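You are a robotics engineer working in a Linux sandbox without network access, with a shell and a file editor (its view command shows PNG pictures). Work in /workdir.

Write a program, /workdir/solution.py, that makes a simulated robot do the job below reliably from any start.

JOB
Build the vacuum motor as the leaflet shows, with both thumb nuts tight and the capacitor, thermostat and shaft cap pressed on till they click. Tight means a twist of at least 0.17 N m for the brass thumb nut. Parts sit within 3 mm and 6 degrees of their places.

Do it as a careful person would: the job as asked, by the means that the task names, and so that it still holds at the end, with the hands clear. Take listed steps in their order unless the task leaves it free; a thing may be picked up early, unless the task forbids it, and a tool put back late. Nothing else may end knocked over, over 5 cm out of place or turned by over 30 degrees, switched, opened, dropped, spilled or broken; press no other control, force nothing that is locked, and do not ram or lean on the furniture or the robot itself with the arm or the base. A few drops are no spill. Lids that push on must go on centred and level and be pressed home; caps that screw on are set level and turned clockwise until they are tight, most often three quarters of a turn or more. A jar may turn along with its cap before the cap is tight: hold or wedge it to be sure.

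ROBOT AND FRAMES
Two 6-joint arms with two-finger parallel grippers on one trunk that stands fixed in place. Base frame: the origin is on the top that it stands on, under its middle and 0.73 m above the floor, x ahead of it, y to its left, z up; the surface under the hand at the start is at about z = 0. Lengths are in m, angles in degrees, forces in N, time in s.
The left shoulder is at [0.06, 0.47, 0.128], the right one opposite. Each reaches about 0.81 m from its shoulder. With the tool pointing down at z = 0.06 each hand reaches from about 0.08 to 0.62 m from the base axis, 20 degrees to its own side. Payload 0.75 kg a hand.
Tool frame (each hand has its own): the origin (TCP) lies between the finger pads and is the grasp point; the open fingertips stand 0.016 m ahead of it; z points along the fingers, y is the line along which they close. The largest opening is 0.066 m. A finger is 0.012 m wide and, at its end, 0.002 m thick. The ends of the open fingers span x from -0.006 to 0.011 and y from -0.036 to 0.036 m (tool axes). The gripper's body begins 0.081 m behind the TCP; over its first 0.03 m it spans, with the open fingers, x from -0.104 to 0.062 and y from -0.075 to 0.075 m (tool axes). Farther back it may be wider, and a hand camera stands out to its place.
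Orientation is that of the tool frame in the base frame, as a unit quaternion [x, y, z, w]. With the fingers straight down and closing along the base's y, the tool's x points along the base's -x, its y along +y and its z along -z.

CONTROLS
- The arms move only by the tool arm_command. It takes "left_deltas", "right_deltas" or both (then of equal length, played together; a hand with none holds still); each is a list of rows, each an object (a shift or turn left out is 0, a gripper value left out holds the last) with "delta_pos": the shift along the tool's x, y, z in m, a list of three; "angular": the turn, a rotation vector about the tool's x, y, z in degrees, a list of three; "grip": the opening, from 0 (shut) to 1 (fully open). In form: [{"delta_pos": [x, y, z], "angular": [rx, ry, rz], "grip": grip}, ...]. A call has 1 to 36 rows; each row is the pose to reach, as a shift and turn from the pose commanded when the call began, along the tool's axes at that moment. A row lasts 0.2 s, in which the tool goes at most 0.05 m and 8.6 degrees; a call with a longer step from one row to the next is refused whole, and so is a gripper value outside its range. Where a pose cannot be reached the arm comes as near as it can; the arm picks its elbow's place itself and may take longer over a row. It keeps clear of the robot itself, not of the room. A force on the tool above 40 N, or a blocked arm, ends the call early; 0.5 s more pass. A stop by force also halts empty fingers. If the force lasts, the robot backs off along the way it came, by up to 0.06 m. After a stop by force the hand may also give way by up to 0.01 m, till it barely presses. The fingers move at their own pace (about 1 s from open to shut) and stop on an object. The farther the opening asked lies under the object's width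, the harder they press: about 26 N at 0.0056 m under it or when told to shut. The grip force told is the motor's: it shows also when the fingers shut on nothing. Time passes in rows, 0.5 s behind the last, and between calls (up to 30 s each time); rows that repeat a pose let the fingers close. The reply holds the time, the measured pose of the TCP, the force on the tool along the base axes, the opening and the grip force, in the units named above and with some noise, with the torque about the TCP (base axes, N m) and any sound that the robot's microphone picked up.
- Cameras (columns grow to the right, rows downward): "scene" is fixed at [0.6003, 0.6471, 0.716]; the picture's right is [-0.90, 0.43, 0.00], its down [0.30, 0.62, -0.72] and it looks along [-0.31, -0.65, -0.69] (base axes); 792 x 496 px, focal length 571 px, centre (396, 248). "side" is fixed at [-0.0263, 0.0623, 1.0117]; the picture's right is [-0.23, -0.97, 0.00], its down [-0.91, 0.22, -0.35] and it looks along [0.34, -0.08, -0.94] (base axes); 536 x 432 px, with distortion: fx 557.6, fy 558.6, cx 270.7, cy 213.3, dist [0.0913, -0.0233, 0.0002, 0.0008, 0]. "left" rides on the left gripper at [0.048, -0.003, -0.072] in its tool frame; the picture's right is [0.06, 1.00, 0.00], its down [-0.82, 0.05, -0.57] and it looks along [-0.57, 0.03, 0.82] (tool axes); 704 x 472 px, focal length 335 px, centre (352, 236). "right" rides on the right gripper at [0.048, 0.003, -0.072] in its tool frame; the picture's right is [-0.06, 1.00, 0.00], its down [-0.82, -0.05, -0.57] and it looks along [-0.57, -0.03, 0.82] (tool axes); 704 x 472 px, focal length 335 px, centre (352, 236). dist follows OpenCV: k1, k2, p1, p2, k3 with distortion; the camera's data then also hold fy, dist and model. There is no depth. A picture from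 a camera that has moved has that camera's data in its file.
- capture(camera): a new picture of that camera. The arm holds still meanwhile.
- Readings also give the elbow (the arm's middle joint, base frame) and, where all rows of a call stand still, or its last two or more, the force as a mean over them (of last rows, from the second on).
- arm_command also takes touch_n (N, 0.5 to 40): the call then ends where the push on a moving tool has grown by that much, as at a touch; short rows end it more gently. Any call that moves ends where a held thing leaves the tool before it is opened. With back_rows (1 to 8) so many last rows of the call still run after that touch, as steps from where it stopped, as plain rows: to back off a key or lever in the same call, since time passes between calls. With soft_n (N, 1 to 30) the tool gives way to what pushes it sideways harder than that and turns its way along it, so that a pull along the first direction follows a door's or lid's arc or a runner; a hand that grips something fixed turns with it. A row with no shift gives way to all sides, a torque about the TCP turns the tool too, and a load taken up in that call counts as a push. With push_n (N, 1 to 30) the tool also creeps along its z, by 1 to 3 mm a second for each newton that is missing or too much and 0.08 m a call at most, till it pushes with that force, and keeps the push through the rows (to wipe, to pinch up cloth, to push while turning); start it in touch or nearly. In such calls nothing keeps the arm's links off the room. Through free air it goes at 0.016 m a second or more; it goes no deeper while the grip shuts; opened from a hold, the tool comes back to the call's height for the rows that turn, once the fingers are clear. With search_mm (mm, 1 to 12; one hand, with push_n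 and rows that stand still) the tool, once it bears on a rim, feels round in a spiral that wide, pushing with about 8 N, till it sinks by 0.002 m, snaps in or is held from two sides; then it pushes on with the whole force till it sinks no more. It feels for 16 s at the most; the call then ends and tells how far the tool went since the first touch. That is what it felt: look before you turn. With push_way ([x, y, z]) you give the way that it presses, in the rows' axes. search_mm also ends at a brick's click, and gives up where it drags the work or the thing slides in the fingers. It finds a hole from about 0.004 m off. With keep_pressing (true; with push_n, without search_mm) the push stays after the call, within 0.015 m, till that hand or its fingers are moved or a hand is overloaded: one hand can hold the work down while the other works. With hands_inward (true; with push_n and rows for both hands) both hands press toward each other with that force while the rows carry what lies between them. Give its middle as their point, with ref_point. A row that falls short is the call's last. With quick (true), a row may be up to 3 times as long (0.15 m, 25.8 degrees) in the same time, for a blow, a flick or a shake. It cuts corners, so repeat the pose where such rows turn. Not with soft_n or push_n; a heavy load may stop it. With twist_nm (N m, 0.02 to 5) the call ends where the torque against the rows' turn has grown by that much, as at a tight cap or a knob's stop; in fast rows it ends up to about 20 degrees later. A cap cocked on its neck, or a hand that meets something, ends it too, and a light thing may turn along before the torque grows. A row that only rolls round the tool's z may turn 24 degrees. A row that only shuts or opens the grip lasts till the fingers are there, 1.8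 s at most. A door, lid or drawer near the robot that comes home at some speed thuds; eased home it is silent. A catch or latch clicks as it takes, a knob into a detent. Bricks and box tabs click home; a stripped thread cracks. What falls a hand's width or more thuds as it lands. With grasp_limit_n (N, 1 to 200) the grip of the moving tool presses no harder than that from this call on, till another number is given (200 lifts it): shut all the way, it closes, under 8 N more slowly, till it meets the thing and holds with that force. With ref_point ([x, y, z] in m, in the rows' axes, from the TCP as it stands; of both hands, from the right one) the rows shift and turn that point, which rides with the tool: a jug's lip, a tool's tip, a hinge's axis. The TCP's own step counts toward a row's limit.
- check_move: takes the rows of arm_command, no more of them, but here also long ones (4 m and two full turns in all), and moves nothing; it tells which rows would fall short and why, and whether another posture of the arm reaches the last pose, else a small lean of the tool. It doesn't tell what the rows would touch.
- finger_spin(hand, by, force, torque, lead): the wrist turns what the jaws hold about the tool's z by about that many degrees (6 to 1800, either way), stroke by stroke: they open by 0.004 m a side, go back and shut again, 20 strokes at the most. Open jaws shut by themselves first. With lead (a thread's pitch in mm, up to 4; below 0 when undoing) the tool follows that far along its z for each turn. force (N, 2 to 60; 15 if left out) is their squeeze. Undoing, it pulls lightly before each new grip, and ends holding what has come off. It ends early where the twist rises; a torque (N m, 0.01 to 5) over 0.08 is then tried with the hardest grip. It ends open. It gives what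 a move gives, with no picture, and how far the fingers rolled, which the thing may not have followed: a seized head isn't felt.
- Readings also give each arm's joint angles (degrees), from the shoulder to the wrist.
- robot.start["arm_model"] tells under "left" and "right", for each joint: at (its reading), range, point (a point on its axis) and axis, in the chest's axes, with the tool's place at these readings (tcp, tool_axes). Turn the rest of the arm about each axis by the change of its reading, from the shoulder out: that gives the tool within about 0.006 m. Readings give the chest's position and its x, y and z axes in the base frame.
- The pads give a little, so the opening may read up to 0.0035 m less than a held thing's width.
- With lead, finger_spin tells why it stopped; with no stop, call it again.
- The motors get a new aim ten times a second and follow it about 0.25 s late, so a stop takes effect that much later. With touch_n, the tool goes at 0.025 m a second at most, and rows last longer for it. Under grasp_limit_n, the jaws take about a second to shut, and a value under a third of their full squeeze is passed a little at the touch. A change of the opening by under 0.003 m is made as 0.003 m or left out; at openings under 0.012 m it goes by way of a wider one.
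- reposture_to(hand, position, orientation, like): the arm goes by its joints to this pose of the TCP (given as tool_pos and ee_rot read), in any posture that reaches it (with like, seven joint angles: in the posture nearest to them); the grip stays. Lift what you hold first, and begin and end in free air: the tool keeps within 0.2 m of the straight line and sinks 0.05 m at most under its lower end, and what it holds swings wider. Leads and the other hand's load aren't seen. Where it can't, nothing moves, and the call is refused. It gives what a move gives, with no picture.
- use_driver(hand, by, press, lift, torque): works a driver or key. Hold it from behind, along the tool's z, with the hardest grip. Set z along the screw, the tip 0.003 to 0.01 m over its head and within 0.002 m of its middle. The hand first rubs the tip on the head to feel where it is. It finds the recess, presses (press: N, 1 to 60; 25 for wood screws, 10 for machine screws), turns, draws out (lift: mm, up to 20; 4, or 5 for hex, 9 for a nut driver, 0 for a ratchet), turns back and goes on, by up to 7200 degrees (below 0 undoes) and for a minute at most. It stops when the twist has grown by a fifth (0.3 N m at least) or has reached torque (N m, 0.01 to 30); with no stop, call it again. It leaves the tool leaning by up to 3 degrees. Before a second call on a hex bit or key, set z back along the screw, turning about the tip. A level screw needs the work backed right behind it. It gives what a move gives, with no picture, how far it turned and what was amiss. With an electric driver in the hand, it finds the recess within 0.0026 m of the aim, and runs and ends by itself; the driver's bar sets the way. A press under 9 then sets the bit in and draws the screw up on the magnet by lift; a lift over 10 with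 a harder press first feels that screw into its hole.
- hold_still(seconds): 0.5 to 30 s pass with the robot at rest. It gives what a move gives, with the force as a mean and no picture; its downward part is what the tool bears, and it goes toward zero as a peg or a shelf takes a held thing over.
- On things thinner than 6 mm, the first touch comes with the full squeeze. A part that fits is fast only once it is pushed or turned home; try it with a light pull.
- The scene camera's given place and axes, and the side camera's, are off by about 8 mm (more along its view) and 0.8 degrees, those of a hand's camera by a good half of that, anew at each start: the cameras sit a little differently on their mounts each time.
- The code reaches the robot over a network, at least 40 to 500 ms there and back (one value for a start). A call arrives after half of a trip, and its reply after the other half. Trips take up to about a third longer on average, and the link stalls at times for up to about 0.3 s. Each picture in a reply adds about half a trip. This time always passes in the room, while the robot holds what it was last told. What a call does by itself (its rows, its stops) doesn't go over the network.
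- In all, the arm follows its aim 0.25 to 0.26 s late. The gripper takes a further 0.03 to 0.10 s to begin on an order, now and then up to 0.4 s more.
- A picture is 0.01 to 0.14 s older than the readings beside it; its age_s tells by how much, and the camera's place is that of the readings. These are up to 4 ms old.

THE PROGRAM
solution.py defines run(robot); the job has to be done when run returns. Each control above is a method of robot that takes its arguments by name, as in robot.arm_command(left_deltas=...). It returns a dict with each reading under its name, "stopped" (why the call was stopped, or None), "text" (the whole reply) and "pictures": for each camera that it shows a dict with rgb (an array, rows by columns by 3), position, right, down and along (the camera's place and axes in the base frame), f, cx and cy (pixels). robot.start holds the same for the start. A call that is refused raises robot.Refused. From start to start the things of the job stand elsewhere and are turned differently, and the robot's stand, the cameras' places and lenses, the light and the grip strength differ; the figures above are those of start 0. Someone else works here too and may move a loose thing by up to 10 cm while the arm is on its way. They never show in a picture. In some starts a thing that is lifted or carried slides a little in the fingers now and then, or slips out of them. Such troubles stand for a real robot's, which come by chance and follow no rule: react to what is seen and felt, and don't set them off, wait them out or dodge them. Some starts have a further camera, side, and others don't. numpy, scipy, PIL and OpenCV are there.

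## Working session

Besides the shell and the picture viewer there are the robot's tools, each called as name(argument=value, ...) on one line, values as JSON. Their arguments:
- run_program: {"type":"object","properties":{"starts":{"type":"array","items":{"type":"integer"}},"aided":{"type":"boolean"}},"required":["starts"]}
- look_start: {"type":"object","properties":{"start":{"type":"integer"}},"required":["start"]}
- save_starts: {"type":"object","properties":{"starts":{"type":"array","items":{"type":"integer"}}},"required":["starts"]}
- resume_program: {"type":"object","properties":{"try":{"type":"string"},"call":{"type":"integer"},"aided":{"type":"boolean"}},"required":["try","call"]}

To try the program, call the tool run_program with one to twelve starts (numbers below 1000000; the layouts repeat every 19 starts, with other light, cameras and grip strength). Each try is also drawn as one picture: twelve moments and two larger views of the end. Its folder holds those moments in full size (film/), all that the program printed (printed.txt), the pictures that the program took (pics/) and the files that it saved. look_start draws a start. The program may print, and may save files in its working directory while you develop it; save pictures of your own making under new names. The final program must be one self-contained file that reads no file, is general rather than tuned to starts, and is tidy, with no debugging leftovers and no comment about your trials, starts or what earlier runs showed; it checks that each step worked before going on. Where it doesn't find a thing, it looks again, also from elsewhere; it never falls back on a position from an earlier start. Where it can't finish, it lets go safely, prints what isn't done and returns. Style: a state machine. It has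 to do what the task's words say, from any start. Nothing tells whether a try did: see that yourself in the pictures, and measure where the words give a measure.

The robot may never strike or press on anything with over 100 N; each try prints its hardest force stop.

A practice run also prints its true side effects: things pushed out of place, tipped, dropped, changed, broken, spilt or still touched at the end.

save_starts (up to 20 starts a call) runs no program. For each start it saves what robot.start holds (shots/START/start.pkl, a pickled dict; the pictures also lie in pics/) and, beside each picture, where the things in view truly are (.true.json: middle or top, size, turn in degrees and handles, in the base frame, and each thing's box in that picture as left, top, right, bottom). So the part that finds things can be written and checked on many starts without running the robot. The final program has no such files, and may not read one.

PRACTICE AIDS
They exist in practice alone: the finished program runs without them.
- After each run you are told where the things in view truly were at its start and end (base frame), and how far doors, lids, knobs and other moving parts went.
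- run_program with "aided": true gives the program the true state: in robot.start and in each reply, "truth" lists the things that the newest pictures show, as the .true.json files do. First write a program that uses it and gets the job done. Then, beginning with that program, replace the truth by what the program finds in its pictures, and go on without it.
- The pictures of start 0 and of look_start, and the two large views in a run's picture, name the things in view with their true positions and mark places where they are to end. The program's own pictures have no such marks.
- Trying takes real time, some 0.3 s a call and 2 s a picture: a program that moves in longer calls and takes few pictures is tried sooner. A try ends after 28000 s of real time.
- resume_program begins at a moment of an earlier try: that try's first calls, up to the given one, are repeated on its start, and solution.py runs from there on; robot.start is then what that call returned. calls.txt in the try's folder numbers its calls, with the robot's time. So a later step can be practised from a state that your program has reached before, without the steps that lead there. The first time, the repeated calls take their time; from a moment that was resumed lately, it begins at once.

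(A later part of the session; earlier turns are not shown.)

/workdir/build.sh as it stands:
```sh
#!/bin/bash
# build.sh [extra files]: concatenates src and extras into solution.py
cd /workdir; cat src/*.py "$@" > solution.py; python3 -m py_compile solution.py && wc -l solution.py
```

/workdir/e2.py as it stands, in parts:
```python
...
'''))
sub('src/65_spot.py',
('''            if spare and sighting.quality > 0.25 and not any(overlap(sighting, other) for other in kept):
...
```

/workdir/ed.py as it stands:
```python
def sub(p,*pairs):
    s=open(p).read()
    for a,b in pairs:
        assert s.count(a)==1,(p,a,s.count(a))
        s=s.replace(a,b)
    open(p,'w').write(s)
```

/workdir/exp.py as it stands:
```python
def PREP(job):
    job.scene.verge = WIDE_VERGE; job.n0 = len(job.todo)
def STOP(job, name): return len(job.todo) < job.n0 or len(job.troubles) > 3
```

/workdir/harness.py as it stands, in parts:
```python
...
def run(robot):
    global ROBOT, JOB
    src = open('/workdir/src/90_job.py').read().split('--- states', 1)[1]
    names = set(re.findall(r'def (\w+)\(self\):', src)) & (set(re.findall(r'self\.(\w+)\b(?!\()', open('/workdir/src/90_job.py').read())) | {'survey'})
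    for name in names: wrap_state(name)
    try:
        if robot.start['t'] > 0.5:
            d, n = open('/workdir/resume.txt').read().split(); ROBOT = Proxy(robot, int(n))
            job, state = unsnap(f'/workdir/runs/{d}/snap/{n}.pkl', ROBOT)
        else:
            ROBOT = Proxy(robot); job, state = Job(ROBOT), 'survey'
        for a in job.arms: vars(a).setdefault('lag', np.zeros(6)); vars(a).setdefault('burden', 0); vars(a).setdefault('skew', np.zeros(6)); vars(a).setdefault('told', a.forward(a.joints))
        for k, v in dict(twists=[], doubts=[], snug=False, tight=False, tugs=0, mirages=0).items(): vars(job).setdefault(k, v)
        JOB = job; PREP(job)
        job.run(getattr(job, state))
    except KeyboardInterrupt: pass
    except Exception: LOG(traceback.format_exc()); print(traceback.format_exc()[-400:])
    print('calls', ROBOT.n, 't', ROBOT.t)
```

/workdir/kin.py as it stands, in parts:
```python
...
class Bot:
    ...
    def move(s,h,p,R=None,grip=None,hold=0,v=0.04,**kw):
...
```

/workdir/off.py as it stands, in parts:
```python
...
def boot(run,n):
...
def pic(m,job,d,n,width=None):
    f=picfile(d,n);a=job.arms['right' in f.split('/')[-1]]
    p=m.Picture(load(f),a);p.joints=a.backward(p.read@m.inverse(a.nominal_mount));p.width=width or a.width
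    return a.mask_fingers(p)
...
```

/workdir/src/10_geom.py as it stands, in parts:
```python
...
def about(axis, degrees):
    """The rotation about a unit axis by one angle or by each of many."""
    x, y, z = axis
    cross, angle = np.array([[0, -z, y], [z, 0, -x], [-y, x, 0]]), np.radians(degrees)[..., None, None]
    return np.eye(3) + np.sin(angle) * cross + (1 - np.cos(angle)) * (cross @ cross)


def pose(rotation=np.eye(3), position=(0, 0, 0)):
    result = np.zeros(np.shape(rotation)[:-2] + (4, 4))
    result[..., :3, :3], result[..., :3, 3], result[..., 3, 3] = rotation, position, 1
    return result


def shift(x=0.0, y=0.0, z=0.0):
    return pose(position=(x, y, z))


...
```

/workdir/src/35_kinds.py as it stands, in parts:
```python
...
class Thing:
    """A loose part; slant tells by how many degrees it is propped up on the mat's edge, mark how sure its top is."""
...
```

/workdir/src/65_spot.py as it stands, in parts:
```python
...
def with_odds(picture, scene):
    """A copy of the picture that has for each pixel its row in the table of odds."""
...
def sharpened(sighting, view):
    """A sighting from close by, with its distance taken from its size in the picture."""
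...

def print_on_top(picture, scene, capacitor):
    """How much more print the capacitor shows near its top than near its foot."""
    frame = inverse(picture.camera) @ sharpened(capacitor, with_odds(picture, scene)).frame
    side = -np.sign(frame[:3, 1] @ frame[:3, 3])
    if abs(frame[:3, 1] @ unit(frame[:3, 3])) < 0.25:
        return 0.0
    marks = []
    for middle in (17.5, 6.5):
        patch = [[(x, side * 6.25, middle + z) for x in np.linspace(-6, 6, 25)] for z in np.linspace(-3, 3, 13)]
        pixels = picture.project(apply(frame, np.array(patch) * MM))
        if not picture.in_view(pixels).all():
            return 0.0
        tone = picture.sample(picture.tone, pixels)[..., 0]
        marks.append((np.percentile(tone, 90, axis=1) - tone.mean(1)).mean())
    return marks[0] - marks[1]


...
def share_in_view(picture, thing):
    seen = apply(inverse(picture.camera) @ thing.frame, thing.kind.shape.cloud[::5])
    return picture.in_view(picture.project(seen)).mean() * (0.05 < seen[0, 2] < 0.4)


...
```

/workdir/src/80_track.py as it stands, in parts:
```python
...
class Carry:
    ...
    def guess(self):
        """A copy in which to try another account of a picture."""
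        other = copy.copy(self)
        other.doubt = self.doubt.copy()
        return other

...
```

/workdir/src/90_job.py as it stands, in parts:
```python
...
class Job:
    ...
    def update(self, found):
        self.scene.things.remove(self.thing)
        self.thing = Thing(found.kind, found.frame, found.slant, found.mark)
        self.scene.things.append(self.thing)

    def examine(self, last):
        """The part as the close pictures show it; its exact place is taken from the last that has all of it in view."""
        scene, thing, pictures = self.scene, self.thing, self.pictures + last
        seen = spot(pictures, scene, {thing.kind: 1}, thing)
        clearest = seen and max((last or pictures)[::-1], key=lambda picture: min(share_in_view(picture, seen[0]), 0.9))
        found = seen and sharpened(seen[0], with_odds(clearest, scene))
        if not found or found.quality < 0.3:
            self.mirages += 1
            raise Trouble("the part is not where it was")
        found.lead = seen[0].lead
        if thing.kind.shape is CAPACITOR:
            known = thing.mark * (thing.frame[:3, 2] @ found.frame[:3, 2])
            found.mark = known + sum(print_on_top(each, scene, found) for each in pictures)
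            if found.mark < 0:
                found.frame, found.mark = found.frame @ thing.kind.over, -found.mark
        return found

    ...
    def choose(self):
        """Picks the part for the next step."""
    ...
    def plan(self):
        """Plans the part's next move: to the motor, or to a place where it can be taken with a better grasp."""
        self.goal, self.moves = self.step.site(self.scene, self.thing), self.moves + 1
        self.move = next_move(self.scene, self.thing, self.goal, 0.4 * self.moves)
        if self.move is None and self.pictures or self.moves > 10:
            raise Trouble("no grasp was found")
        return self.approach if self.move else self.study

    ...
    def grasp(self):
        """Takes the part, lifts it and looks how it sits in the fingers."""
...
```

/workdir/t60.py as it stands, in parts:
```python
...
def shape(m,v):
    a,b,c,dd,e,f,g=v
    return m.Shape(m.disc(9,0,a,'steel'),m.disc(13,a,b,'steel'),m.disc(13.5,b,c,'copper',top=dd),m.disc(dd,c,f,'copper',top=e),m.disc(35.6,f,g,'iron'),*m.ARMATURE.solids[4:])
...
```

View /workdir/v/a.png

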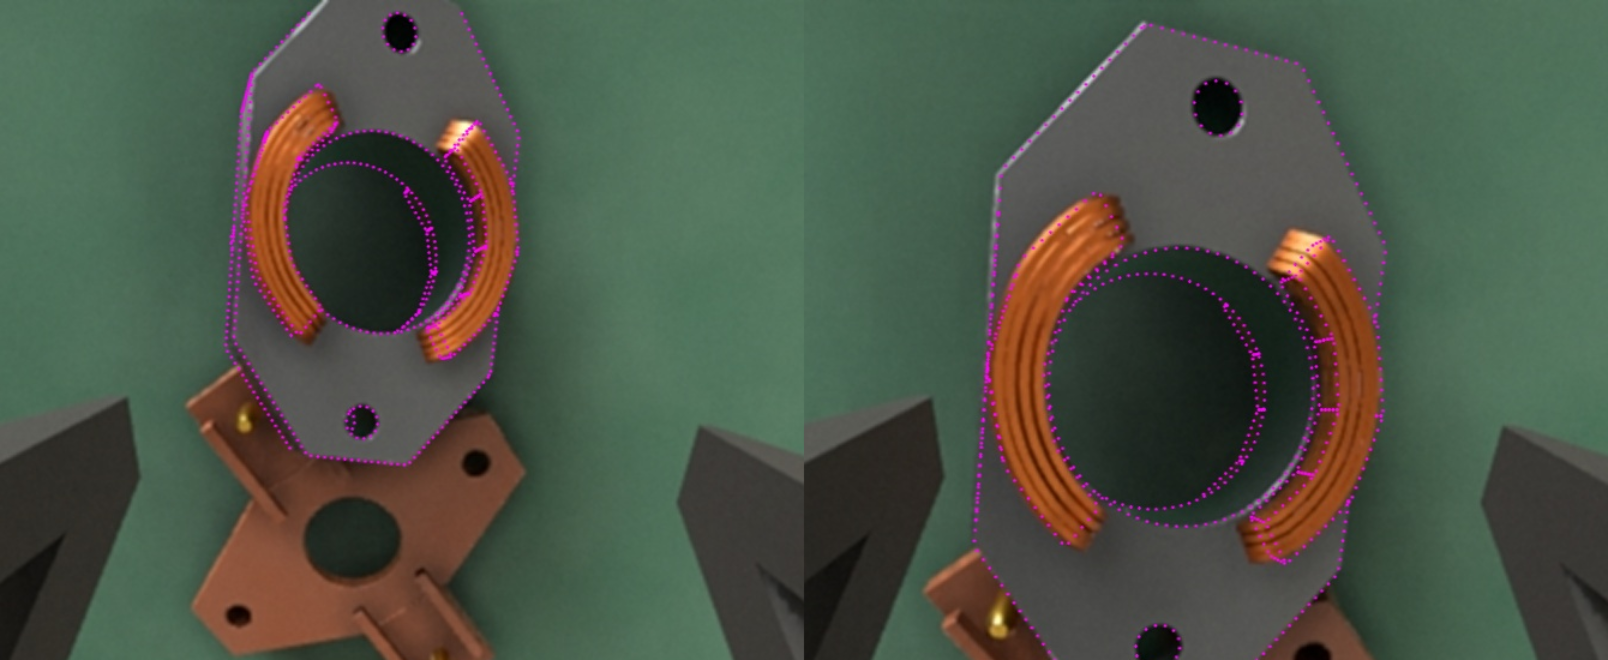

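```bash
cd /workdir; python3 - <<'E'
from ed import sub
sub('src/65_spot.py',
('''def print_on_top(''','''def propped(sighting, view):
    """A close sighting as it is or, if that suits the picture much better, with one side resting on something."""
    if sighting.quality > 1 or sighting.kind.shape.radius < 0.03:
        return sighting
    guesses, about_middle = [], shift(*-sighting.centre) @ sighting.frame
    for side in range(0, 360, 45):
        frame = pose(about(about(Z, side)[:, 0], 16), sighting.centre + 0.005 * Z) @ about_middle
        guesses.append(sharpened(sharpened(Thing(sighting.kind, frame, 16), view), view))
    best = max(guesses, key=lambda guess: guess.quality)
    return best if best.quality > max(sighting.quality + 0.4, 1) else sighting


def print_on_top('''))
sub('src/90_job.py',
('''        clearest = seen and max((last or pictures)[::-1], key=lambda picture: min(share_in_view(picture, seen[0]), 0.9))
        found = seen and sharpened(seen[0], with_odds(clearest, scene))
''','''        clearest = seen and max((last or pictures)[::-1], key=lambda picture: min(share_in_view(picture, seen[0]), 0.9))
        view = seen and with_odds(clearest, scene)
        found = seen and propped(sharpened(seen[0], view), view)
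'''))
E
cat > t104.py <<'E'
from off import *
import time
for spec in sys.argv[1:]:
    run,n,a,b=spec.split(':')
    m,job,d=boot(run,int(n))
    if job.thing not in job.scene.things: job.choose()
    ps=[pic(m,job,d,int(k),.066) for k in (a,b)];job.pictures=[]
    t=time.time()
    try:
        f=job.examine(ps);job.update(f);job.moves=0;job.plan();print(spec,round(time.time()-t,1),job.move and (job.move.grasp.lean,job.move.cost))
    except m.Trouble as e:print(spec,e)
E
grep -h "seen" runs/052_*/log.txt | awk '$0~/armature|bracket|plate|coil/' | sed 's/.*seen //' | grep -o "^[a-z ]* q[0-9.]*" | sort -t q -k2 -n | head -14 | tr '\n' ';'; echo
python3 t104.py 052_start109:320:322:324 052_start109:384:386:388 > /tmp/a.txt 2>&1 & python3 t104.py 052_start109:448:450:452 052_start104:337:341:343 2>&1; wait; cat /tmp/a.txt
```

```text
brush plate q0.43;brush plate q0.43;brush plate q0.48;field coil q0.52;field coil q0.55;field coil q0.63;field coil q0.63;armature q0.81;field coil q0.85;armature q0.96;armature q0.97;field coil q0.97;armature q0.99;armature q1.01;
    seen field coil q1.42 lead 0.48 n0 at [377.9 318.6  38.7] moved [-3.3  1.1  8.4] 21deg tilt 19 
052_start109:448:450:452 2.8 (20, np.float32(2.4643023))
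Traceback (most recent call last):
  File "/workdir/t104.py", line 6, in <module>
    if job.thing not in job.scene.things: job.choose()
                                          ~~~~~~~~~~^^
  File "/workdir/src/90_job.py", line 212, in choose
    raise Trouble("the part was not found")
sol.Trouble: the part was not found
    seen field coil q1.35 lead 0.75 n0 at [373.3 319.   39. ] moved [-3.9  0.5  9. ] 21deg tilt 20 
052_start109:320:322:324 2.4 (-10, np.float32(2.178771))
    seen field coil q1.66 lead 0.56 n0 at [376.7 319.5  39. ] moved [-3.2 -1.7  8.8] 19deg tilt 19 
052_start109:384:386:388 2.8 (20, np.float32(2.4770045))
```

```bash
cd /workdir; echo 'def PREP(job): pass' > exp.py; ./build.sh; python3 lint.py | grep -v "UNDEFINED top"; awk 'length>120' solution.py; python3 -c "import solution"; grep -n "open(\|pickle\|LOG\|imwrite" solution.py | head; diff sol_052.py solution.py; cp solution.py sol_055.py; cp -r src src_bak_055
```

```text
2608 solution.py
unused globals []
unused attrs set()
unused local outline {'eye'}
381a382
>     *[block((-4.3, 4.3), span(s, 44.2, 49.8), 0, 17, "brown") for s in SIDES],
406a408
>     One that has no side to rest on drops back on its foot from a tilt of brink degrees about the line of its grip.
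411,412c413,414
<     def __init__(self, name, shape, keys, ups, grips, period=0, flips=False, weight=0, makeshifts=()):
<         self.name, self.shape, self.keys, self.makeshifts = name, shape, keys, makeshifts
---
>     def __init__(self, name, shape, keys, ups, grips, period=0, flips=False, weight=0, makeshifts=(), brink=0):
>         self.name, self.shape, self.keys, self.makeshifts, self.brink = name, shape, keys, makeshifts, brink
422a425,429
>     def brinks(self, step):
>         """Upright rotations that cover its headings, each with the one that is tipped to the brink."""
>         levels = about(Z, np.arange(0, 360, step))
>         return zip(levels, levels @ about(self.grips[0][2], self.brink))
> 
450a458,462
>     def overturned(self):
>         """Whether it lies upside down and has to be tipped back."""
>         return self.frame[2, 2] < -0.1 and self.kind.brink > 0
> 
>     @property
469c481,482
<     Kind("brush plate", PLATE, ("brown",), (Z, -Z), [(33, 23, X, 24.2), (33, 23, -X, 24.2)], 180),
---
>     Kind("brush plate", PLATE, ("brown",), (Z, about(Y, 167) @ Z),
>          [(33, 23, X, 24.2), (33, 23, -X, 24.2)], 180, brink=55),
473c486,487
<     Kind("end bracket", BRACKET, ("grey",), (Z, -Z), [(0, 9, Y, 53.4)], 180),
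---
>     Kind("end bracket", BRACKET, ("grey",), (Z, -Z), [(0, 9, Y, 53.4)], 180,
>          makeshifts=[(0, 3, Y, 53.4)], brink=70),
475c489,490
<     Kind("fan", FAN, ("white",), (Z, -Z), [(0, 20.5, Y, 19.2)], 45),
---
>     Kind("fan", FAN, ("white",), (Z, -Z, about(Y, 142) @ Z), [(0, 20.5, Y, 19.2)], 45,
>          makeshifts=[(0, 3, Y, 50)], brink=60),
1024a1040,1041
> # How far behind the mat a hand may go and parts are looked for: as a rule, and when one may have rolled to the leaflet.
> NARROW_VERGE, WIDE_VERGE = (0.015, 0.015), (0.032, 0.075)
1043c1060
<         self.mat = np.array([[0.15, -0.45], [0.50, 0.45]])
---
>         self.mat, self.verge = np.array([[0.15, -0.45], [0.50, 0.45]]), NARROW_VERGE
1155c1172
<         return np.min([above, within, (far + 0.015 - x) * 0.88 + z * 0.47])
---
>         return np.min([above, within, (far + self.verge[0] - x) * 0.88 + z * 0.47])
1375c1392
<     view.free = picture.free * (x < scene.mat[1, 0] + 0.015) * (x > -0.05) * (abs(y) < 0.6)
---
>     view.free = picture.free * (x < scene.mat[1, 0] + scene.verge[1]) * (x > -0.05) * (abs(y) < 0.6)
1509a1527,1538
> def propped(sighting, view):
>     """A close sighting as it is or, if that suits the picture much better, with one side resting on something."""
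>     if sighting.quality > 1 or sighting.kind.shape.radius < 0.03:
>         return sighting
>     guesses, about_middle = [], shift(*-sighting.centre) @ sighting.frame
>     for side in range(0, 360, 45):
>         frame = pose(about(about(Z, side)[:, 0], 16), sighting.centre + 0.005 * Z) @ about_middle
>         guesses.append(sharpened(sharpened(Thing(sighting.kind, frame, 16), view), view))
>     best = max(guesses, key=lambda guess: guess.quality)
>     return best if best.quality > max(sighting.quality + 0.4, 1) else sighting
> 
> 
1631a1661,1663
> USUAL_LEANS, TIPPING_LEANS = (-58, 58), (-85, 85)
> 
> 
1671c1703
<     def __init__(self, scene, kind, frames, obstacles, rise=0.045, slack=0.014, least=0.002, leans=(-58, 58),
---
>     def __init__(self, scene, kind, frames, obstacles, rise=0.045, slack=0.014, least=0.002, leans=USUAL_LEANS,
1781,1785c1813,1818
< def rests(scene, kind, place, obstacles):
<     """The sites at which a part can be put down at a place, upright or on its side."""
<     shape, obstacles = kind.shape, round_about(obstacles, np.r_[place, 0])
<     plan = cKDTree(obstacles[:, :2])
<     for rotation in itertools.chain(*kind.postures(30)):
---
> def rests(scene, thing, place, obstacles):
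>     """The sites at which a part can be left at a place: upright, on its side or, if overturned, tipped on its rim."""
>     kind, shape, obstacles = thing.kind, thing.kind.shape, round_about(obstacles, np.r_[place, 0])
>     plan, leans = cKDTree(obstacles[:, :2]), TIPPING_LEANS if thing.overturned else USUAL_LEANS
>     stable = [(rotation, rotation) for rotation in itertools.chain(*kind.postures(30))]
>     for rotation, held in kind.brinks(30) if thing.overturned else stable:
1790c1823,1825
<             yield Site(scene, kind, pose(rotation, cloud[0] - rotation @ shape.cloud[0]) @ kind.twins(), obstacles)
---
>             foot = (shape.cloud @ held[2]).argmin()
>             frame = pose(held, np.r_[cloud[foot, :2], cloud[:, 2].min()] - held @ shape.cloud[foot])
>             yield Site(scene, kind, frame @ kind.twins(), obstacles, leans=leans)
1802c1837
<         stops = [site for place in places for site in rests(scene, thing.kind, place, obstacles)]
---
>         stops = [site for place in places for site in rests(scene, thing, place, obstacles)]
2185c2220,2221
<         found = seen and sharpened(seen[0], with_odds(clearest, scene))
---
>         view = seen and with_odds(clearest, scene)
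>         found = seen and propped(sharpened(seen[0], view), view)
2289a2326
>             self.scene.verge = WIDE_VERGE
2528c2565
<         self.troubles, self.released = [], None
---
>         self.troubles, self.released, self.scene.verge = [], None, NARROW_VERGE
```

run_program(starts=[114,115,116,117,118,119,120,121,122,123,124,125])

```text
start 114: the program ran to its end; ended at 2182 s after 1087 calls; force stops 0; side effects: none; picture: runs/055_start114/film.png
truly, at the start (base frame, m): motor housing middle [0.32, -0.01, 0.092], turned -90.0 degrees; ball bearing middle [0.201, 0.069, 0.006], turned 59.0 degrees; ball bearing middle [0.335, -0.269, 0.018], turned -4.0 degrees; long steel spacer middle [0.164, 0.183, 0.016], turned -170.0 degrees; short nylon spacer middle [0.385, -0.265, 0.022], turned 82.0 degrees; long steel spacer middle [0.225, 0.331, 0.028], turned 30.0 degrees; short nylon spacer middle [0.205, -0.022, 0.008], turned 90.0 degrees; field coil middle [0.38, 0.355, 0.03], turned -152.0 degrees; armature middle [0.347, 0.141, 0.03], turned 137.0 degrees; brush plate middle [0.46, 0.205, 0.029], turned -90.0 degrees; carbon brush middle [0.367, -0.181, 0.021], turned -65.0 degrees; carbon brush middle [0.482, 0.014, 0.021], turned 125.0 degrees; end bracket middle [0.435, -0.16, 0.019], turned -90.0 degrees; cooling fan middle [0.368, -0.362, 0.024], turned 114.0 degrees; brass thumb nut middle [0.44, -0.28, 0.023], turned -44.0 degrees; brass thumb nut middle [0.495, -0.297, 0.023], turned 94.0 degrees
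truly, at the end (base frame, m): motor housing middle [0.322, -0.008, 0.092], turned -89.0 degrees; ball bearing middle [0.322, -0.008, 0.062], turned 73.0 degrees; ball bearing middle [0.321, -0.008, 0.164], turned 25.0 degrees; long steel spacer middle [0.321, 0.03, 0.072], turned -64.0 degrees; short nylon spacer middle [0.323, -0.045, 0.142], turned 103.0 degrees; long steel spacer middle [0.322, -0.046, 0.072], turned 122.0 degrees; short nylon spacer middle [0.321, 0.03, 0.142], turned -133.0 degrees; field coil middle [0.321, -0.007, 0.099], turned 91.0 degrees; armature middle [0.321, -0.008, 0.124], turned -1.0 degrees; brush plate middle [0.321, -0.008, 0.127], turned -89.0 degrees; carbon brush middle [0.29, -0.008, 0.142], turned 92.0 degrees; carbon brush middle [0.354, -0.007, 0.142], turned -89.0 degrees; end bracket middle [0.321, -0.009, 0.159], turned -89.0 degrees; cooling fan middle [0.321, -0.008, 0.182], turned 136.0 degrees; brass thumb nut middle [0.321, 0.03, 0.169], turned 30.0 degrees; brass thumb nut middle [0.322, -0.046, 0.169], turned 129.0 degrees
The motor is built; the thumb nuts took 0.31 and 0.32 N m.

start 115: the program ran to its end; ended at 3120 s after 1685 calls; force stops 0; side effects: none; picture: runs/055_start115/film.png
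truly, at the start (base frame, m): motor housing middle [0.27, -0.01, 0.092], turned -90.0 degrees; ball bearing middle [0.158, -0.193, 0.013], turned -160.0 degrees; ball bearing middle [0.155, -0.026, 0.012], turned 162.0 degrees; long steel spacer middle [0.238, 0.392, 0.016], turned 98.0 degrees; short nylon spacer middle [0.155, -0.247, 0.01], turned -107.0 degrees; long steel spacer middle [0.132, 0.336, 0.016], turned -179.0 degrees; short nylon spacer middle [0.366, -0.295, 0.022], turned -13.0 degrees; field coil middle [0.341, 0.307, 0.03], turned -19.0 degrees; armature middle [0.442, 0.053, 0.031], turned 163.0 degrees; brush plate middle [0.41, 0.205, 0.029], turned -90.0 degrees; carbon brush middle [0.454, -0.006, 0.021], turned -5.0 degrees; carbon brush middle [0.306, -0.125, 0.021], turned -165.0 degrees; end bracket middle [0.405, -0.118, 0.019], turned -73.0 degrees; cooling fan middle [0.298, -0.389, 0.024], turned 42.0 degrees; brass thumb nut middle [0.225, -0.169, 0.023], turned 87.0 degrees; brass thumb nut middle [0.411, -0.25, 0.023], turned -48.0 degrees
truly, at the end (base frame, m): motor housing middle [0.271, -0.012, 0.092], turned -92.0 degrees; ball bearing middle [0.27, -0.012, 0.164], turned 3.0 degrees; ball bearing middle [0.271, -0.012, 0.062], turned 165.0 degrees; long steel spacer middle [0.27, -0.05, 0.072], turned -82.0 degrees; short nylon spacer middle [0.272, 0.027, 0.142], turned 154.0 degrees; long steel spacer middle [0.272, 0.026, 0.072], turned -81.0 degrees; short nylon spacer middle [0.27, -0.049, 0.142], turned 12.0 degrees; field coil middle [0.271, -0.012, 0.099], turned -91.0 degrees; armature middle [0.271, -0.012, 0.124], turned -23.0 degrees; brush plate middle [0.27, -0.012, 0.127], turned -92.0 degrees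; carbon brush middle [0.302, -0.012, 0.142], turned -92.0 degrees; carbon brush middle [0.238, -0.011, 0.142], turned 88.0 degrees; end bracket middle [0.27, -0.012, 0.159], turned -92.0 degrees; cooling fan middle [0.273, -0.032, 0.188], turned 160.0 degrees; brass thumb nut middle [0.272, 0.026, 0.169], turned 115.0 degrees; brass thumb nut middle [0.27, -0.05, 0.169], turned -36.0 degrees
Stopped, since no grasp was found. Not fitted: fan, shaft cap.

start 116: the program ran to its end; ended at 1905 s after 1080 calls; force stops 0; side effects: none; picture: runs/055_start116/film.png
truly, at the start (base frame, m): motor housing middle [0.317, 0.085, 0.092], turned -90.0 degrees; ball bearing middle [0.28, 0.214, 0.018], turned -18.0 degrees; ball bearing middle [0.374, -0.283, 0.018], turned 163.0 degrees; long steel spacer middle [0.175, 0.339, 0.016], turned -57.0 degrees; short nylon spacer middle [0.258, -0.179, 0.022], turned 114.0 degrees; long steel spacer middle [0.233, 0.31, 0.028], turned 87.0 degrees; short nylon spacer middle [0.398, -0.225, 0.022], turned 7.0 degrees; field coil middle [0.365, 0.412, 0.03], turned -96.0 degrees; armature middle [0.359, -0.046, 0.031], turned -71.0 degrees; brush plate middle [0.458, 0.3, 0.029], turned -90.0 degrees; carbon brush middle [0.345, 0.28, 0.021], turned -30.0 degrees; carbon brush middle [0.428, -0.133, 0.021], turned -139.0 degrees; end bracket middle [0.471, 0.138, 0.019], turned -107.0 degrees; cooling fan middle [0.331, -0.159, 0.024], turned 30.0 degrees; brass thumb nut middle [0.225, -0.065, 0.023], turned -51.0 degrees; brass thumb nut middle [0.484, -0.182, 0.023], turned 90.0 degrees
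truly, at the end (base frame, m): motor housing middle [0.321, 0.084, 0.092], turned -93.0 degrees; ball bearing middle [0.321, 0.084, 0.062], turned 144.0 degrees; ball bearing middle [0.321, 0.083, 0.164], turned -42.0 degrees; long steel spacer middle [0.319, 0.045, 0.072], turned 106.0 degrees; short nylon spacer middle [0.322, 0.122, 0.142], turned 130.0 degrees; long steel spacer middle [0.323, 0.122, 0.072], turned 178.0 degrees; short nylon spacer middle [0.319, 0.046, 0.142], turned 37.0 degrees; field coil middle [0.321, 0.084, 0.099], turned -93.0 degrees; armature middle [0.321, 0.084, 0.124], turned 133.0 degrees; brush plate middle [0.321, 0.083, 0.127], turned -92.0 degrees; carbon brush middle [0.29, 0.084, 0.142], turned 87.0 degrees; carbon brush middle [0.353, 0.081, 0.142], turned -93.0 degrees; end bracket middle [0.321, 0.083, 0.159], turned -93.0 degrees; cooling fan middle [0.321, 0.083, 0.182], turned 41.0 degrees; brass thumb nut middle [0.323, 0.122, 0.169], turned -48.0 degrees; brass thumb nut middle [0.319, 0.046, 0.169], turned 126.0 degrees
The motor is built; the thumb nuts took 0.33 and 0.31 N m.

start 117: the program ran to its end; ended at 2022 s after 1242 calls; force stops 0; side effects: none; picture: runs/055_start117/film.png
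truly, at the start (base frame, m): motor housing middle [0.32, 0.09, 0.092], turned -90.0 degrees; ball bearing middle [0.314, -0.121, 0.018], turned 101.0 degrees; ball bearing middle [0.26, -0.15, 0.018], turned -99.0 degrees; long steel spacer middle [0.199, 0.258, 0.016], turned -114.0 degrees; short nylon spacer middle [0.444, -0.141, 0.022], turned -106.0 degrees; long steel spacer middle [0.215, 0.499, 0.016], turned -164.0 degrees; short nylon spacer middle [0.34, -0.269, 0.022], turned -117.0 degrees; field coil middle [0.392, 0.413, 0.03], turned 44.0 degrees; armature middle [0.344, 0.24, 0.031], turned 171.0 degrees; brush plate middle [0.463, 0.149, 0.029], turned 176.0 degrees; carbon brush middle [0.447, 0.052, 0.021], turned -121.0 degrees; carbon brush middle [0.378, -0.114, 0.021], turned 70.0 degrees; end bracket middle [0.426, -0.039, 0.019], turned -147.0 degrees; cooling fan middle [0.442, -0.214, 0.024], turned 144.0 degrees; brass thumb nut middle [0.361, -0.159, 0.023], turned -90.0 degrees; brass thumb nut middle [0.395, -0.33, 0.011], turned -110.0 degrees
truly, at the end (base frame, m): motor housing middle [0.321, 0.09, 0.092], turned -91.0 degrees; ball bearing middle [0.321, 0.09, 0.062], turned -18.0 degrees; ball bearing middle [0.321, 0.09, 0.164], turned -91.0 degrees; long steel spacer middle [0.322, 0.127, 0.072], turned -9.0 degrees; short nylon spacer middle [0.321, 0.128, 0.142], turned 1.0 degrees; long steel spacer middle [0.32, 0.051, 0.072], turned 15.0 degrees; short nylon spacer middle [0.32, 0.052, 0.142], turned -93.0 degrees; field coil middle [0.322, 0.089, 0.099], turned -91.0 degrees; armature middle [0.321, 0.09, 0.124], turned -27.0 degrees; brush plate middle [0.32, 0.089, 0.127], turned -91.0 degrees; carbon brush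 middle [0.288, 0.09, 0.142], turned 89.0 degrees; carbon brush middle [0.352, 0.088, 0.142], turned -91.0 degrees; end bracket middle [0.32, 0.09, 0.159], turned -91.0 degrees; cooling fan middle [0.321, 0.09, 0.182], turned -136.0 degrees; brass thumb nut middle [0.322, 0.128, 0.169], turned -83.0 degrees; brass thumb nut middle [0.32, 0.052, 0.169], turned 138.0 degrees
The motor is built; the thumb nuts took 0.33 and 0.33 N m.

start 118: the program ran to its end; ended at 1737 s after 1081 calls; force stops 0; side effects: none; picture: runs/055_start118/film.png
truly, at the start (base frame, m): motor housing middle [0.317, -0.075, 0.092], turned -89.0 degrees; ball bearing middle [0.18, 0.054, 0.006], turned 131.0 degrees; ball bearing middle [0.244, -0.296, 0.018], turned -76.0 degrees; long steel spacer middle [0.21, 0.129, 0.028], turned -87.0 degrees; short nylon spacer middle [0.288, -0.255, 0.022], turned 29.0 degrees; long steel spacer middle [0.297, 0.211, 0.028], turned -84.0 degrees; short nylon spacer middle [0.349, -0.451, 0.022], turned -30.0 degrees; field coil middle [0.466, 0.26, 0.03], turned -49.0 degrees; armature middle [0.478, 0.014, 0.031], turned 6.0 degrees; brush plate middle [0.401, 0.144, 0.029], turned 90.0 degrees; carbon brush middle [0.454, -0.098, 0.021], turned -71.0 degrees; carbon brush middle [0.332, -0.233, 0.021], turned -146.0 degrees; end bracket middle [0.468, -0.188, 0.019], turned 94.0 degrees; cooling fan middle [0.323, -0.399, 0.024], turned -95.0 degrees; brass thumb nut middle [0.488, -0.401, 0.023], turned 27.0 degrees; brass thumb nut middle [0.339, -0.313, 0.023], turned -105.0 degrees
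truly, at the end (base frame, m): motor housing middle [0.317, -0.074, 0.092], turned -89.0 degrees; ball bearing middle [0.317, -0.073, 0.062], turned -57.0 degrees; ball bearing middle [0.317, -0.074, 0.164], turned -60.0 degrees; long steel spacer middle [0.318, -0.035, 0.072], turned -166.0 degrees; short nylon spacer middle [0.317, -0.035, 0.142], turned 65.0 degrees; long steel spacer middle [0.318, -0.112, 0.072], turned -36.0 degrees; short nylon spacer middle [0.318, -0.111, 0.142], turned 21.0 degrees; field coil middle [0.317, -0.074, 0.099], turned -90.0 degrees; armature middle [0.317, -0.074, 0.124], turned 43.0 degrees; brush plate middle [0.318, -0.074, 0.127], turned 90.0 degrees; carbon brush middle [0.349, -0.073, 0.142], turned -90.0 degrees; carbon brush middle [0.285, -0.074, 0.142], turned 91.0 degrees; end bracket middle [0.317, -0.073, 0.159], turned 90.0 degrees; cooling fan middle [0.317, -0.074, 0.182], turned -90.0 degrees; brass thumb nut middle [0.318, -0.112, 0.169], turned 74.0 degrees; brass thumb nut middle [0.317, -0.036, 0.169], turned -65.0 degrees
The motor is built; the thumb nuts took 0.31 and 0.31 N m.

start 119: the program ran to its end; ended at 1636 s after 1045 calls; force stops 0; side effects: none; picture: runs/055_start119/film.png
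truly, at the start (base frame, m): motor housing middle [0.27, 0.04, 0.092], turned -90.0 degrees; ball bearing middle [0.348, 0.397, 0.018], turned -162.0 degrees; ball bearing middle [0.171, -0.108, 0.018], turned -121.0 degrees; long steel spacer middle [0.209, 0.418, 0.028], turned -21.0 degrees; short nylon spacer middle [0.243, 0.143, 0.022], turned 88.0 degrees; long steel spacer middle [0.129, 0.279, 0.016], turned -130.0 degrees; short nylon spacer middle [0.213, -0.124, 0.022], turned 20.0 degrees; field coil middle [0.31, 0.315, 0.03], turned -90.0 degrees; armature middle [0.4, 0.076, 0.031], turned -160.0 degrees; brush plate middle [0.41, 0.255, 0.029], turned -90.0 degrees; carbon brush middle [0.435, -0.028, 0.021], turned 99.0 degrees; carbon brush middle [0.314, -0.128, 0.021], turned -176.0 degrees; end bracket middle [0.406, -0.16, 0.019], turned 141.0 degrees; cooling fan middle [0.427, -0.273, 0.024], turned -43.0 degrees; brass thumb nut middle [0.226, -0.187, 0.023], turned 35.0 degrees; brass thumb nut middle [0.363, -0.25, 0.023], turned -10.0 degrees
truly, at the end (base frame, m): motor housing middle [0.27, 0.04, 0.092], turned -91.0 degrees; ball bearing middle [0.27, 0.04, 0.062], turned -43.0 degrees; long steel spacer middle [0.269, 0.003, 0.072], turned -156.0 degrees; short nylon spacer middle [0.27, 0.078, 0.142], turned 51.0 degrees; long steel spacer middle [0.27, 0.077, 0.072], turned -16.0 degrees; short nylon spacer middle [0.27, 0.003, 0.142], turned 14.0 degrees; field coil middle [0.27, 0.04, 0.099], turned -90.0 degrees; armature middle [0.27, 0.04, 0.124], turned -42.0 degrees; brush plate middle [0.269, 0.04, 0.127], turned -91.0 degrees; carbon brush middle [0.301, 0.04, 0.142], turned -92.0 degrees; carbon brush middle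 [0.238, 0.041, 0.142], turned 90.0 degrees; end bracket middle [0.269, 0.041, 0.159], turned 89.0 degrees; cooling fan middle [0.269, 0.04, 0.182], turned 0.0 degrees; brass thumb nut middle [0.27, 0.078, 0.169], turned 56.0 degrees; brass thumb nut middle [0.27, 0.002, 0.169], turned 25.0 degrees; red shaft cap middle [0.27, 0.04, 0.202], turned -9.0 degrees
The motor is built; the thumb nuts took 0.31 and 0.29 N m.

start 120: the program ran to its end; ended at 2084 s after 1284 calls; force stops 0; side effects: none; picture: runs/055_start120/film.png
truly, at the start (base frame, m): motor housing middle [0.27, 0.09, 0.092], turned -90.0 degrees; ball bearing middle [0.307, 0.337, 0.018], turned 79.0 degrees; ball bearing middle [0.206, -0.084, 0.018], turned -111.0 degrees; long steel spacer middle [0.242, 0.352, 0.028], turned -179.0 degrees; short nylon spacer middle [0.153, 0.107, 0.01], turned -14.0 degrees; long steel spacer middle [0.173, 0.317, 0.028], turned 123.0 degrees; short nylon spacer middle [0.155, -0.007, 0.01], turned -165.0 degrees; field coil middle [0.354, 0.471, 0.026], turned -4.0 degrees; armature middle [0.291, 0.225, 0.031], turned 18.0 degrees; brush plate middle [0.41, 0.305, 0.029], turned -90.0 degrees; carbon brush middle [0.424, 0.006, 0.021], turned -26.0 degrees; carbon brush middle [0.385, -0.113, 0.021], turned 178.0 degrees; end bracket middle [0.417, 0.113, 0.019], turned -83.0 degrees; cooling fan middle [0.286, -0.218, 0.024], turned -34.0 degrees; brass thumb nut middle [0.215, -0.172, 0.023], turned 87.0 degrees; brass thumb nut middle [0.371, -0.237, 0.023], turned -141.0 degrees
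truly, at the end (base frame, m): motor housing middle [0.27, 0.09, 0.092], turned -91.0 degrees; ball bearing middle [0.269, 0.089, 0.164], turned 47.0 degrees; ball bearing middle [0.27, 0.09, 0.062], turned 52.0 degrees; long steel spacer middle [0.269, 0.051, 0.072], turned -42.0 degrees; short nylon spacer middle [0.27, 0.127, 0.142], turned 74.0 degrees; short nylon spacer middle [0.269, 0.052, 0.142], turned 119.0 degrees; field coil middle [0.27, 0.09, 0.099], turned -90.0 degrees; armature middle [0.27, 0.089, 0.124], turned 135.0 degrees; brush plate middle [0.27, 0.09, 0.127], turned 90.0 degrees; carbon brush middle [0.238, 0.09, 0.142], turned 90.0 degrees; carbon brush middle [0.301, 0.089, 0.142], turned -91.0 degrees; end bracket middle [0.27, 0.089, 0.159], turned -91.0 degrees; cooling fan middle [0.27, 0.09, 0.182], turned -92.0 degrees; brass thumb nut middle [0.269, 0.052, 0.169], turned 64.0 degrees; brass thumb nut middle [0.27, 0.128, 0.169], turned -122.0 degrees; red shaft cap middle [0.27, 0.089, 0.202], turned -82.0 degrees
The motor is built; the thumb nuts took 0.30 and 0.32 N m.

start 121: the program ran to its end; ended at 1838 s after 1083 calls; force stops 0; side effects: none; picture: runs/055_start121/film.png
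truly, at the start (base frame, m): motor housing middle [0.27, 0.04, 0.092], turned -90.0 degrees; ball bearing middle [0.325, 0.27, 0.018], turned -177.0 degrees; ball bearing middle [0.187, -0.155, 0.018], turned -4.0 degrees; long steel spacer middle [0.125, 0.35, 0.016], turned 39.0 degrees; short nylon spacer middle [0.249, -0.172, 0.022], turned 64.0 degrees; long steel spacer middle [0.174, 0.254, 0.028], turned 173.0 degrees; short nylon spacer middle [0.194, -0.113, 0.022], turned -67.0 degrees; field coil middle [0.385, 0.404, 0.03], turned 134.0 degrees; armature middle [0.285, -0.096, 0.031], turned 96.0 degrees; brush plate middle [0.41, 0.255, 0.029], turned -90.0 degrees; carbon brush middle [0.451, 0.088, 0.021], turned -136.0 degrees; carbon brush middle [0.43, 0.0, 0.021], turned -77.0 degrees; end bracket middle [0.395, -0.121, 0.019], turned 77.0 degrees; cooling fan middle [0.392, -0.285, 0.024], turned 159.0 degrees; brass thumb nut middle [0.322, -0.284, 0.023], turned -96.0 degrees; brass thumb nut middle [0.322, -0.339, 0.023], turned -40.0 degrees
truly, at the end (base frame, m): motor housing middle [0.27, 0.041, 0.092], turned -90.0 degrees; ball bearing middle [0.27, 0.041, 0.164], turned 151.0 degrees; ball bearing middle [0.27, 0.041, 0.062], turned -102.0 degrees; long steel spacer middle [0.271, 0.003, 0.072], turned 111.0 degrees; short nylon spacer middle [0.27, 0.004, 0.142], turned 66.0 degrees; long steel spacer middle [0.27, 0.08, 0.072], turned -85.0 degrees; short nylon spacer middle [0.271, 0.079, 0.142], turned -57.0 degrees; field coil middle [0.27, 0.042, 0.099], turned 90.0 degrees; armature middle [0.27, 0.042, 0.124], turned 153.0 degrees; brush plate middle [0.27, 0.042, 0.127], turned -90.0 degrees; carbon brush middle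 [0.302, 0.042, 0.142], turned -90.0 degrees; carbon brush middle [0.238, 0.042, 0.142], turned 90.0 degrees; end bracket middle [0.27, 0.042, 0.159], turned 90.0 degrees; cooling fan middle [0.27, 0.041, 0.182], turned 1.0 degrees; brass thumb nut middle [0.271, 0.079, 0.169], turned -89.0 degrees; brass thumb nut middle [0.27, 0.003, 0.169], turned 2.0 degrees
The motor is built; the thumb nuts took 0.31 and 0.31 N m.

start 122: the program ran to its end; ended at 1667 s after 1074 calls; force stops 0; side effects: none; picture: runs/055_start122/film.png
truly, at the start (base frame, m): motor housing middle [0.32, -0.01, 0.092], turned -90.0 degrees; ball bearing middle [0.206, 0.114, 0.013], turned 90.0 degrees; ball bearing middle [0.205, -0.082, 0.012], turned -47.0 degrees; long steel spacer middle [0.182, 0.215, 0.016], turned 180.0 degrees; short nylon spacer middle [0.227, -0.2, 0.022], turned -149.0 degrees; long steel spacer middle [0.241, 0.176, 0.028], turned -11.0 degrees; short nylon spacer middle [0.23, -0.245, 0.022], turned 135.0 degrees; field coil middle [0.356, 0.303, 0.03], turned 95.0 degrees; armature middle [0.371, 0.19, 0.03], turned -128.0 degrees; brush plate middle [0.46, 0.205, 0.029], turned -90.0 degrees; carbon brush middle [0.433, -0.172, 0.021], turned 179.0 degrees; carbon brush middle [0.404, -0.233, 0.021], turned -163.0 degrees; end bracket middle [0.478, -0.066, 0.019], turned -92.0 degrees; cooling fan middle [0.414, -0.348, 0.024], turned 105.0 degrees; brass thumb nut middle [0.206, 0.064, 0.012], turned 170.0 degrees; brass thumb nut middle [0.278, -0.239, 0.023], turned 54.0 degrees
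truly, at the end (base frame, m): motor housing middle [0.322, -0.01, 0.092], turned -91.0 degrees; ball bearing middle [0.322, -0.01, 0.164], turned -16.0 degrees; ball bearing middle [0.322, -0.01, 0.062], turned 143.0 degrees; long steel spacer middle [0.322, -0.048, 0.072], turned -146.0 degrees; short nylon spacer middle [0.323, 0.028, 0.142], turned -133.0 degrees; long steel spacer middle [0.322, 0.027, 0.072], turned 90.0 degrees; short nylon spacer middle [0.322, -0.048, 0.142], turned 133.0 degrees; field coil middle [0.322, -0.009, 0.099], turned 90.0 degrees; armature middle [0.322, -0.01, 0.124], turned -1.0 degrees; brush plate middle [0.323, -0.011, 0.127], turned -91.0 degrees; carbon brush middle [0.291, -0.01, 0.142], turned 90.0 degrees; carbon brush middle [0.355, -0.011, 0.142], turned -91.0 degrees; end bracket middle [0.322, -0.01, 0.159], turned -91.0 degrees; cooling fan middle [0.322, -0.01, 0.182], turned 135.0 degrees; brass thumb nut middle [0.322, 0.028, 0.169], turned 170.0 degrees; brass thumb nut middle [0.322, -0.048, 0.169], turned 56.0 degrees
The motor is built; the thumb nuts took 0.28 and 0.29 N m.

start 123: the program ran to its end; ended at 1947 s after 1262 calls; force stops 0; side effects: none; picture: runs/055_start123/film.png
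truly, at the start (base frame, m): motor housing middle [0.32, 0.09, 0.092], turned -90.0 degrees; ball bearing middle [0.289, 0.218, 0.018], turned 167.0 degrees; ball bearing middle [0.203, 0.098, 0.012], turned -110.0 degrees; long steel spacer middle [0.185, 0.27, 0.016], turned 33.0 degrees; short nylon spacer middle [0.247, -0.05, 0.022], turned 12.0 degrees; long steel spacer middle [0.25, 0.408, 0.028], turned -87.0 degrees; short nylon spacer middle [0.375, -0.183, 0.022], turned -8.0 degrees; field coil middle [0.385, 0.451, 0.03], turned -58.0 degrees; armature middle [0.49, 0.196, 0.031], turned 164.0 degrees; brush plate middle [0.46, 0.305, 0.029], turned -90.0 degrees; carbon brush middle [0.464, 0.103, 0.021], turned -150.0 degrees; carbon brush middle [0.495, -0.117, 0.021], turned 170.0 degrees; end bracket middle [0.46, -0.008, 0.019], turned 92.0 degrees; cooling fan middle [0.44, -0.154, 0.024], turned -178.0 degrees; brass thumb nut middle [0.236, -0.085, 0.023], turned 90.0 degrees; brass thumb nut middle [0.419, -0.269, 0.023], turned -125.0 degrees
truly, at the end (base frame, m): motor housing middle [0.322, 0.088, 0.092], turned -91.0 degrees; ball bearing middle [0.322, 0.087, 0.164], turned 145.0 degrees; ball bearing middle [0.322, 0.088, 0.062], turned -106.0 degrees; long steel spacer middle [0.323, 0.125, 0.072], turned 148.0 degrees; short nylon spacer middle [0.323, 0.125, 0.142], turned 35.0 degrees; long steel spacer middle [0.322, 0.049, 0.072], turned 39.0 degrees; short nylon spacer middle [0.32, 0.05, 0.142], turned 10.0 degrees; field coil middle [0.323, 0.087, 0.099], turned -91.0 degrees; armature middle [0.322, 0.087, 0.124], turned 76.0 degrees; brush plate middle [0.321, 0.088, 0.127], turned -91.0 degrees; carbon brush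 middle [0.29, 0.089, 0.142], turned 88.0 degrees; carbon brush middle [0.353, 0.087, 0.142], turned -91.0 degrees; end bracket middle [0.322, 0.087, 0.159], turned 88.0 degrees; cooling fan middle [0.322, 0.087, 0.182], turned 180.0 degrees; brass thumb nut middle [0.323, 0.126, 0.169], turned 117.0 degrees; brass thumb nut middle [0.321, 0.05, 0.169], turned -65.0 degrees
The motor is built; the thumb nuts took 0.30 and 0.32 N m.

start 124: the program ran to its end; ended at 2010 s after 1204 calls; force stops 0; side effects: none; picture: runs/055_start124/film.png
truly, at the start (base frame, m): motor housing middle [0.298, 0.053, 0.092], turned -89.0 degrees; ball bearing middle [0.191, 0.174, 0.018], turned 11.0 degrees; ball bearing middle [0.18, -0.172, 0.018], turned 92.0 degrees; long steel spacer middle [0.24, 0.204, 0.028], turned -155.0 degrees; short nylon spacer middle [0.349, -0.271, 0.022], turned -31.0 degrees; long steel spacer middle [0.149, 0.278, 0.008], turned -90.0 degrees; short nylon spacer middle [0.222, -0.158, 0.022], turned 138.0 degrees; field coil middle [0.313, 0.357, 0.03], turned -93.0 degrees; armature middle [0.322, 0.249, 0.031], turned 61.0 degrees; brush plate middle [0.41, 0.255, 0.029], turned -90.0 degrees; carbon brush middle [0.349, -0.17, 0.021], turned 151.0 degrees; carbon brush middle [0.333, -0.062, 0.021], turned -158.0 degrees; end bracket middle [0.425, -0.045, 0.019], turned -105.0 degrees; cooling fan middle [0.444, -0.211, 0.024], turned -98.0 degrees; brass thumb nut middle [0.411, -0.294, 0.023], turned -9.0 degrees; brass thumb nut middle [0.195, -0.228, 0.023], turned 121.0 degrees
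truly, at the end (base frame, m): motor housing middle [0.299, 0.053, 0.092], turned -90.0 degrees; ball bearing middle [0.299, 0.053, 0.062], turned 178.0 degrees; ball bearing middle [0.298, 0.053, 0.164], turned 108.0 degrees; long steel spacer middle [0.298, 0.091, 0.072], turned 102.0 degrees; short nylon spacer middle [0.299, 0.015, 0.142], turned -2.0 degrees; long steel spacer middle [0.299, 0.015, 0.072], turned 35.0 degrees; short nylon spacer middle [0.299, 0.091, 0.142], turned 159.0 degrees; field coil middle [0.298, 0.052, 0.099], turned -90.0 degrees; armature middle [0.299, 0.053, 0.124], turned -42.0 degrees; brush plate middle [0.298, 0.052, 0.127], turned -91.0 degrees; carbon brush middle [0.33, 0.052, 0.142], turned -91.0 degrees; carbon brush middle [0.266, 0.053, 0.142], turned 90.0 degrees; end bracket middle [0.298, 0.053, 0.159], turned -91.0 degrees; cooling fan middle [0.299, 0.052, 0.182], turned -90.0 degrees; brass thumb nut middle [0.298, 0.015, 0.169], turned 24.0 degrees; brass thumb nut middle [0.299, 0.091, 0.169], turned 106.0 degrees
The motor is built; the thumb nuts took 0.33 and 0.28 N m.

start 125: the program ran to its end; ended at 2032 s after 996 calls; force stops 0; side effects: none; picture: runs/055_start125/film.png
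truly, at the start (base frame, m): motor housing middle [0.27, 0.04, 0.092], turned -90.0 degrees; ball bearing middle [0.158, 0.048, 0.013], turned 121.0 degrees; ball bearing middle [0.17, -0.179, 0.018], turned -17.0 degrees; long steel spacer middle [0.119, 0.23, 0.016], turned -35.0 degrees; short nylon spacer middle [0.337, -0.284, 0.022], turned 54.0 degrees; long steel spacer middle [0.279, 0.429, 0.016], turned -170.0 degrees; short nylon spacer middle [0.215, -0.152, 0.022], turned 176.0 degrees; field coil middle [0.389, 0.41, 0.03], turned -27.0 degrees; armature middle [0.421, 0.039, 0.03], turned 18.0 degrees; brush plate middle [0.416, 0.264, 0.029], turned 92.0 degrees; carbon brush middle [0.331, -0.115, 0.021], turned 14.0 degrees; carbon brush middle [0.449, -0.085, 0.021], turned -42.0 degrees; end bracket middle [0.385, -0.11, 0.019], turned -90.0 degrees; cooling fan middle [0.366, -0.208, 0.024], turned 12.0 degrees; brass thumb nut middle [0.215, -0.198, 0.023], turned 175.0 degrees; brass thumb nut middle [0.401, -0.281, 0.023], turned 167.0 degrees
truly, at the end (base frame, m): motor housing middle [0.27, 0.039, 0.092], turned -91.0 degrees; ball bearing middle [0.271, 0.039, 0.062], turned 134.0 degrees; ball bearing middle [0.27, 0.038, 0.164], turned -24.0 degrees; long steel spacer middle [0.271, 0.076, 0.072], turned -119.0 degrees; short nylon spacer middle [0.269, 0.001, 0.142], turned 85.0 degrees; long steel spacer middle [0.27, 0.0, 0.072], turned 98.0 degrees; short nylon spacer middle [0.271, 0.076, 0.142], turned -168.0 degrees; field coil middle [0.27, 0.039, 0.099], turned -91.0 degrees; armature middle [0.27, 0.039, 0.124], turned 167.0 degrees; brush plate middle [0.271, 0.039, 0.127], turned 89.0 degrees; carbon brush middle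 [0.239, 0.04, 0.142], turned 88.0 degrees; carbon brush middle [0.303, 0.038, 0.142], turned -91.0 degrees; end bracket middle [0.27, 0.038, 0.159], turned -92.0 degrees; cooling fan middle [0.27, 0.038, 0.182], turned 45.0 degrees; brass thumb nut middle [0.271, 0.077, 0.169], turned 157.0 degrees; brass thumb nut middle [0.27, 0.001, 0.169], turned -178.0 degrees
The motor is built; the thumb nuts took 0.32 and 0.32 N m.
```

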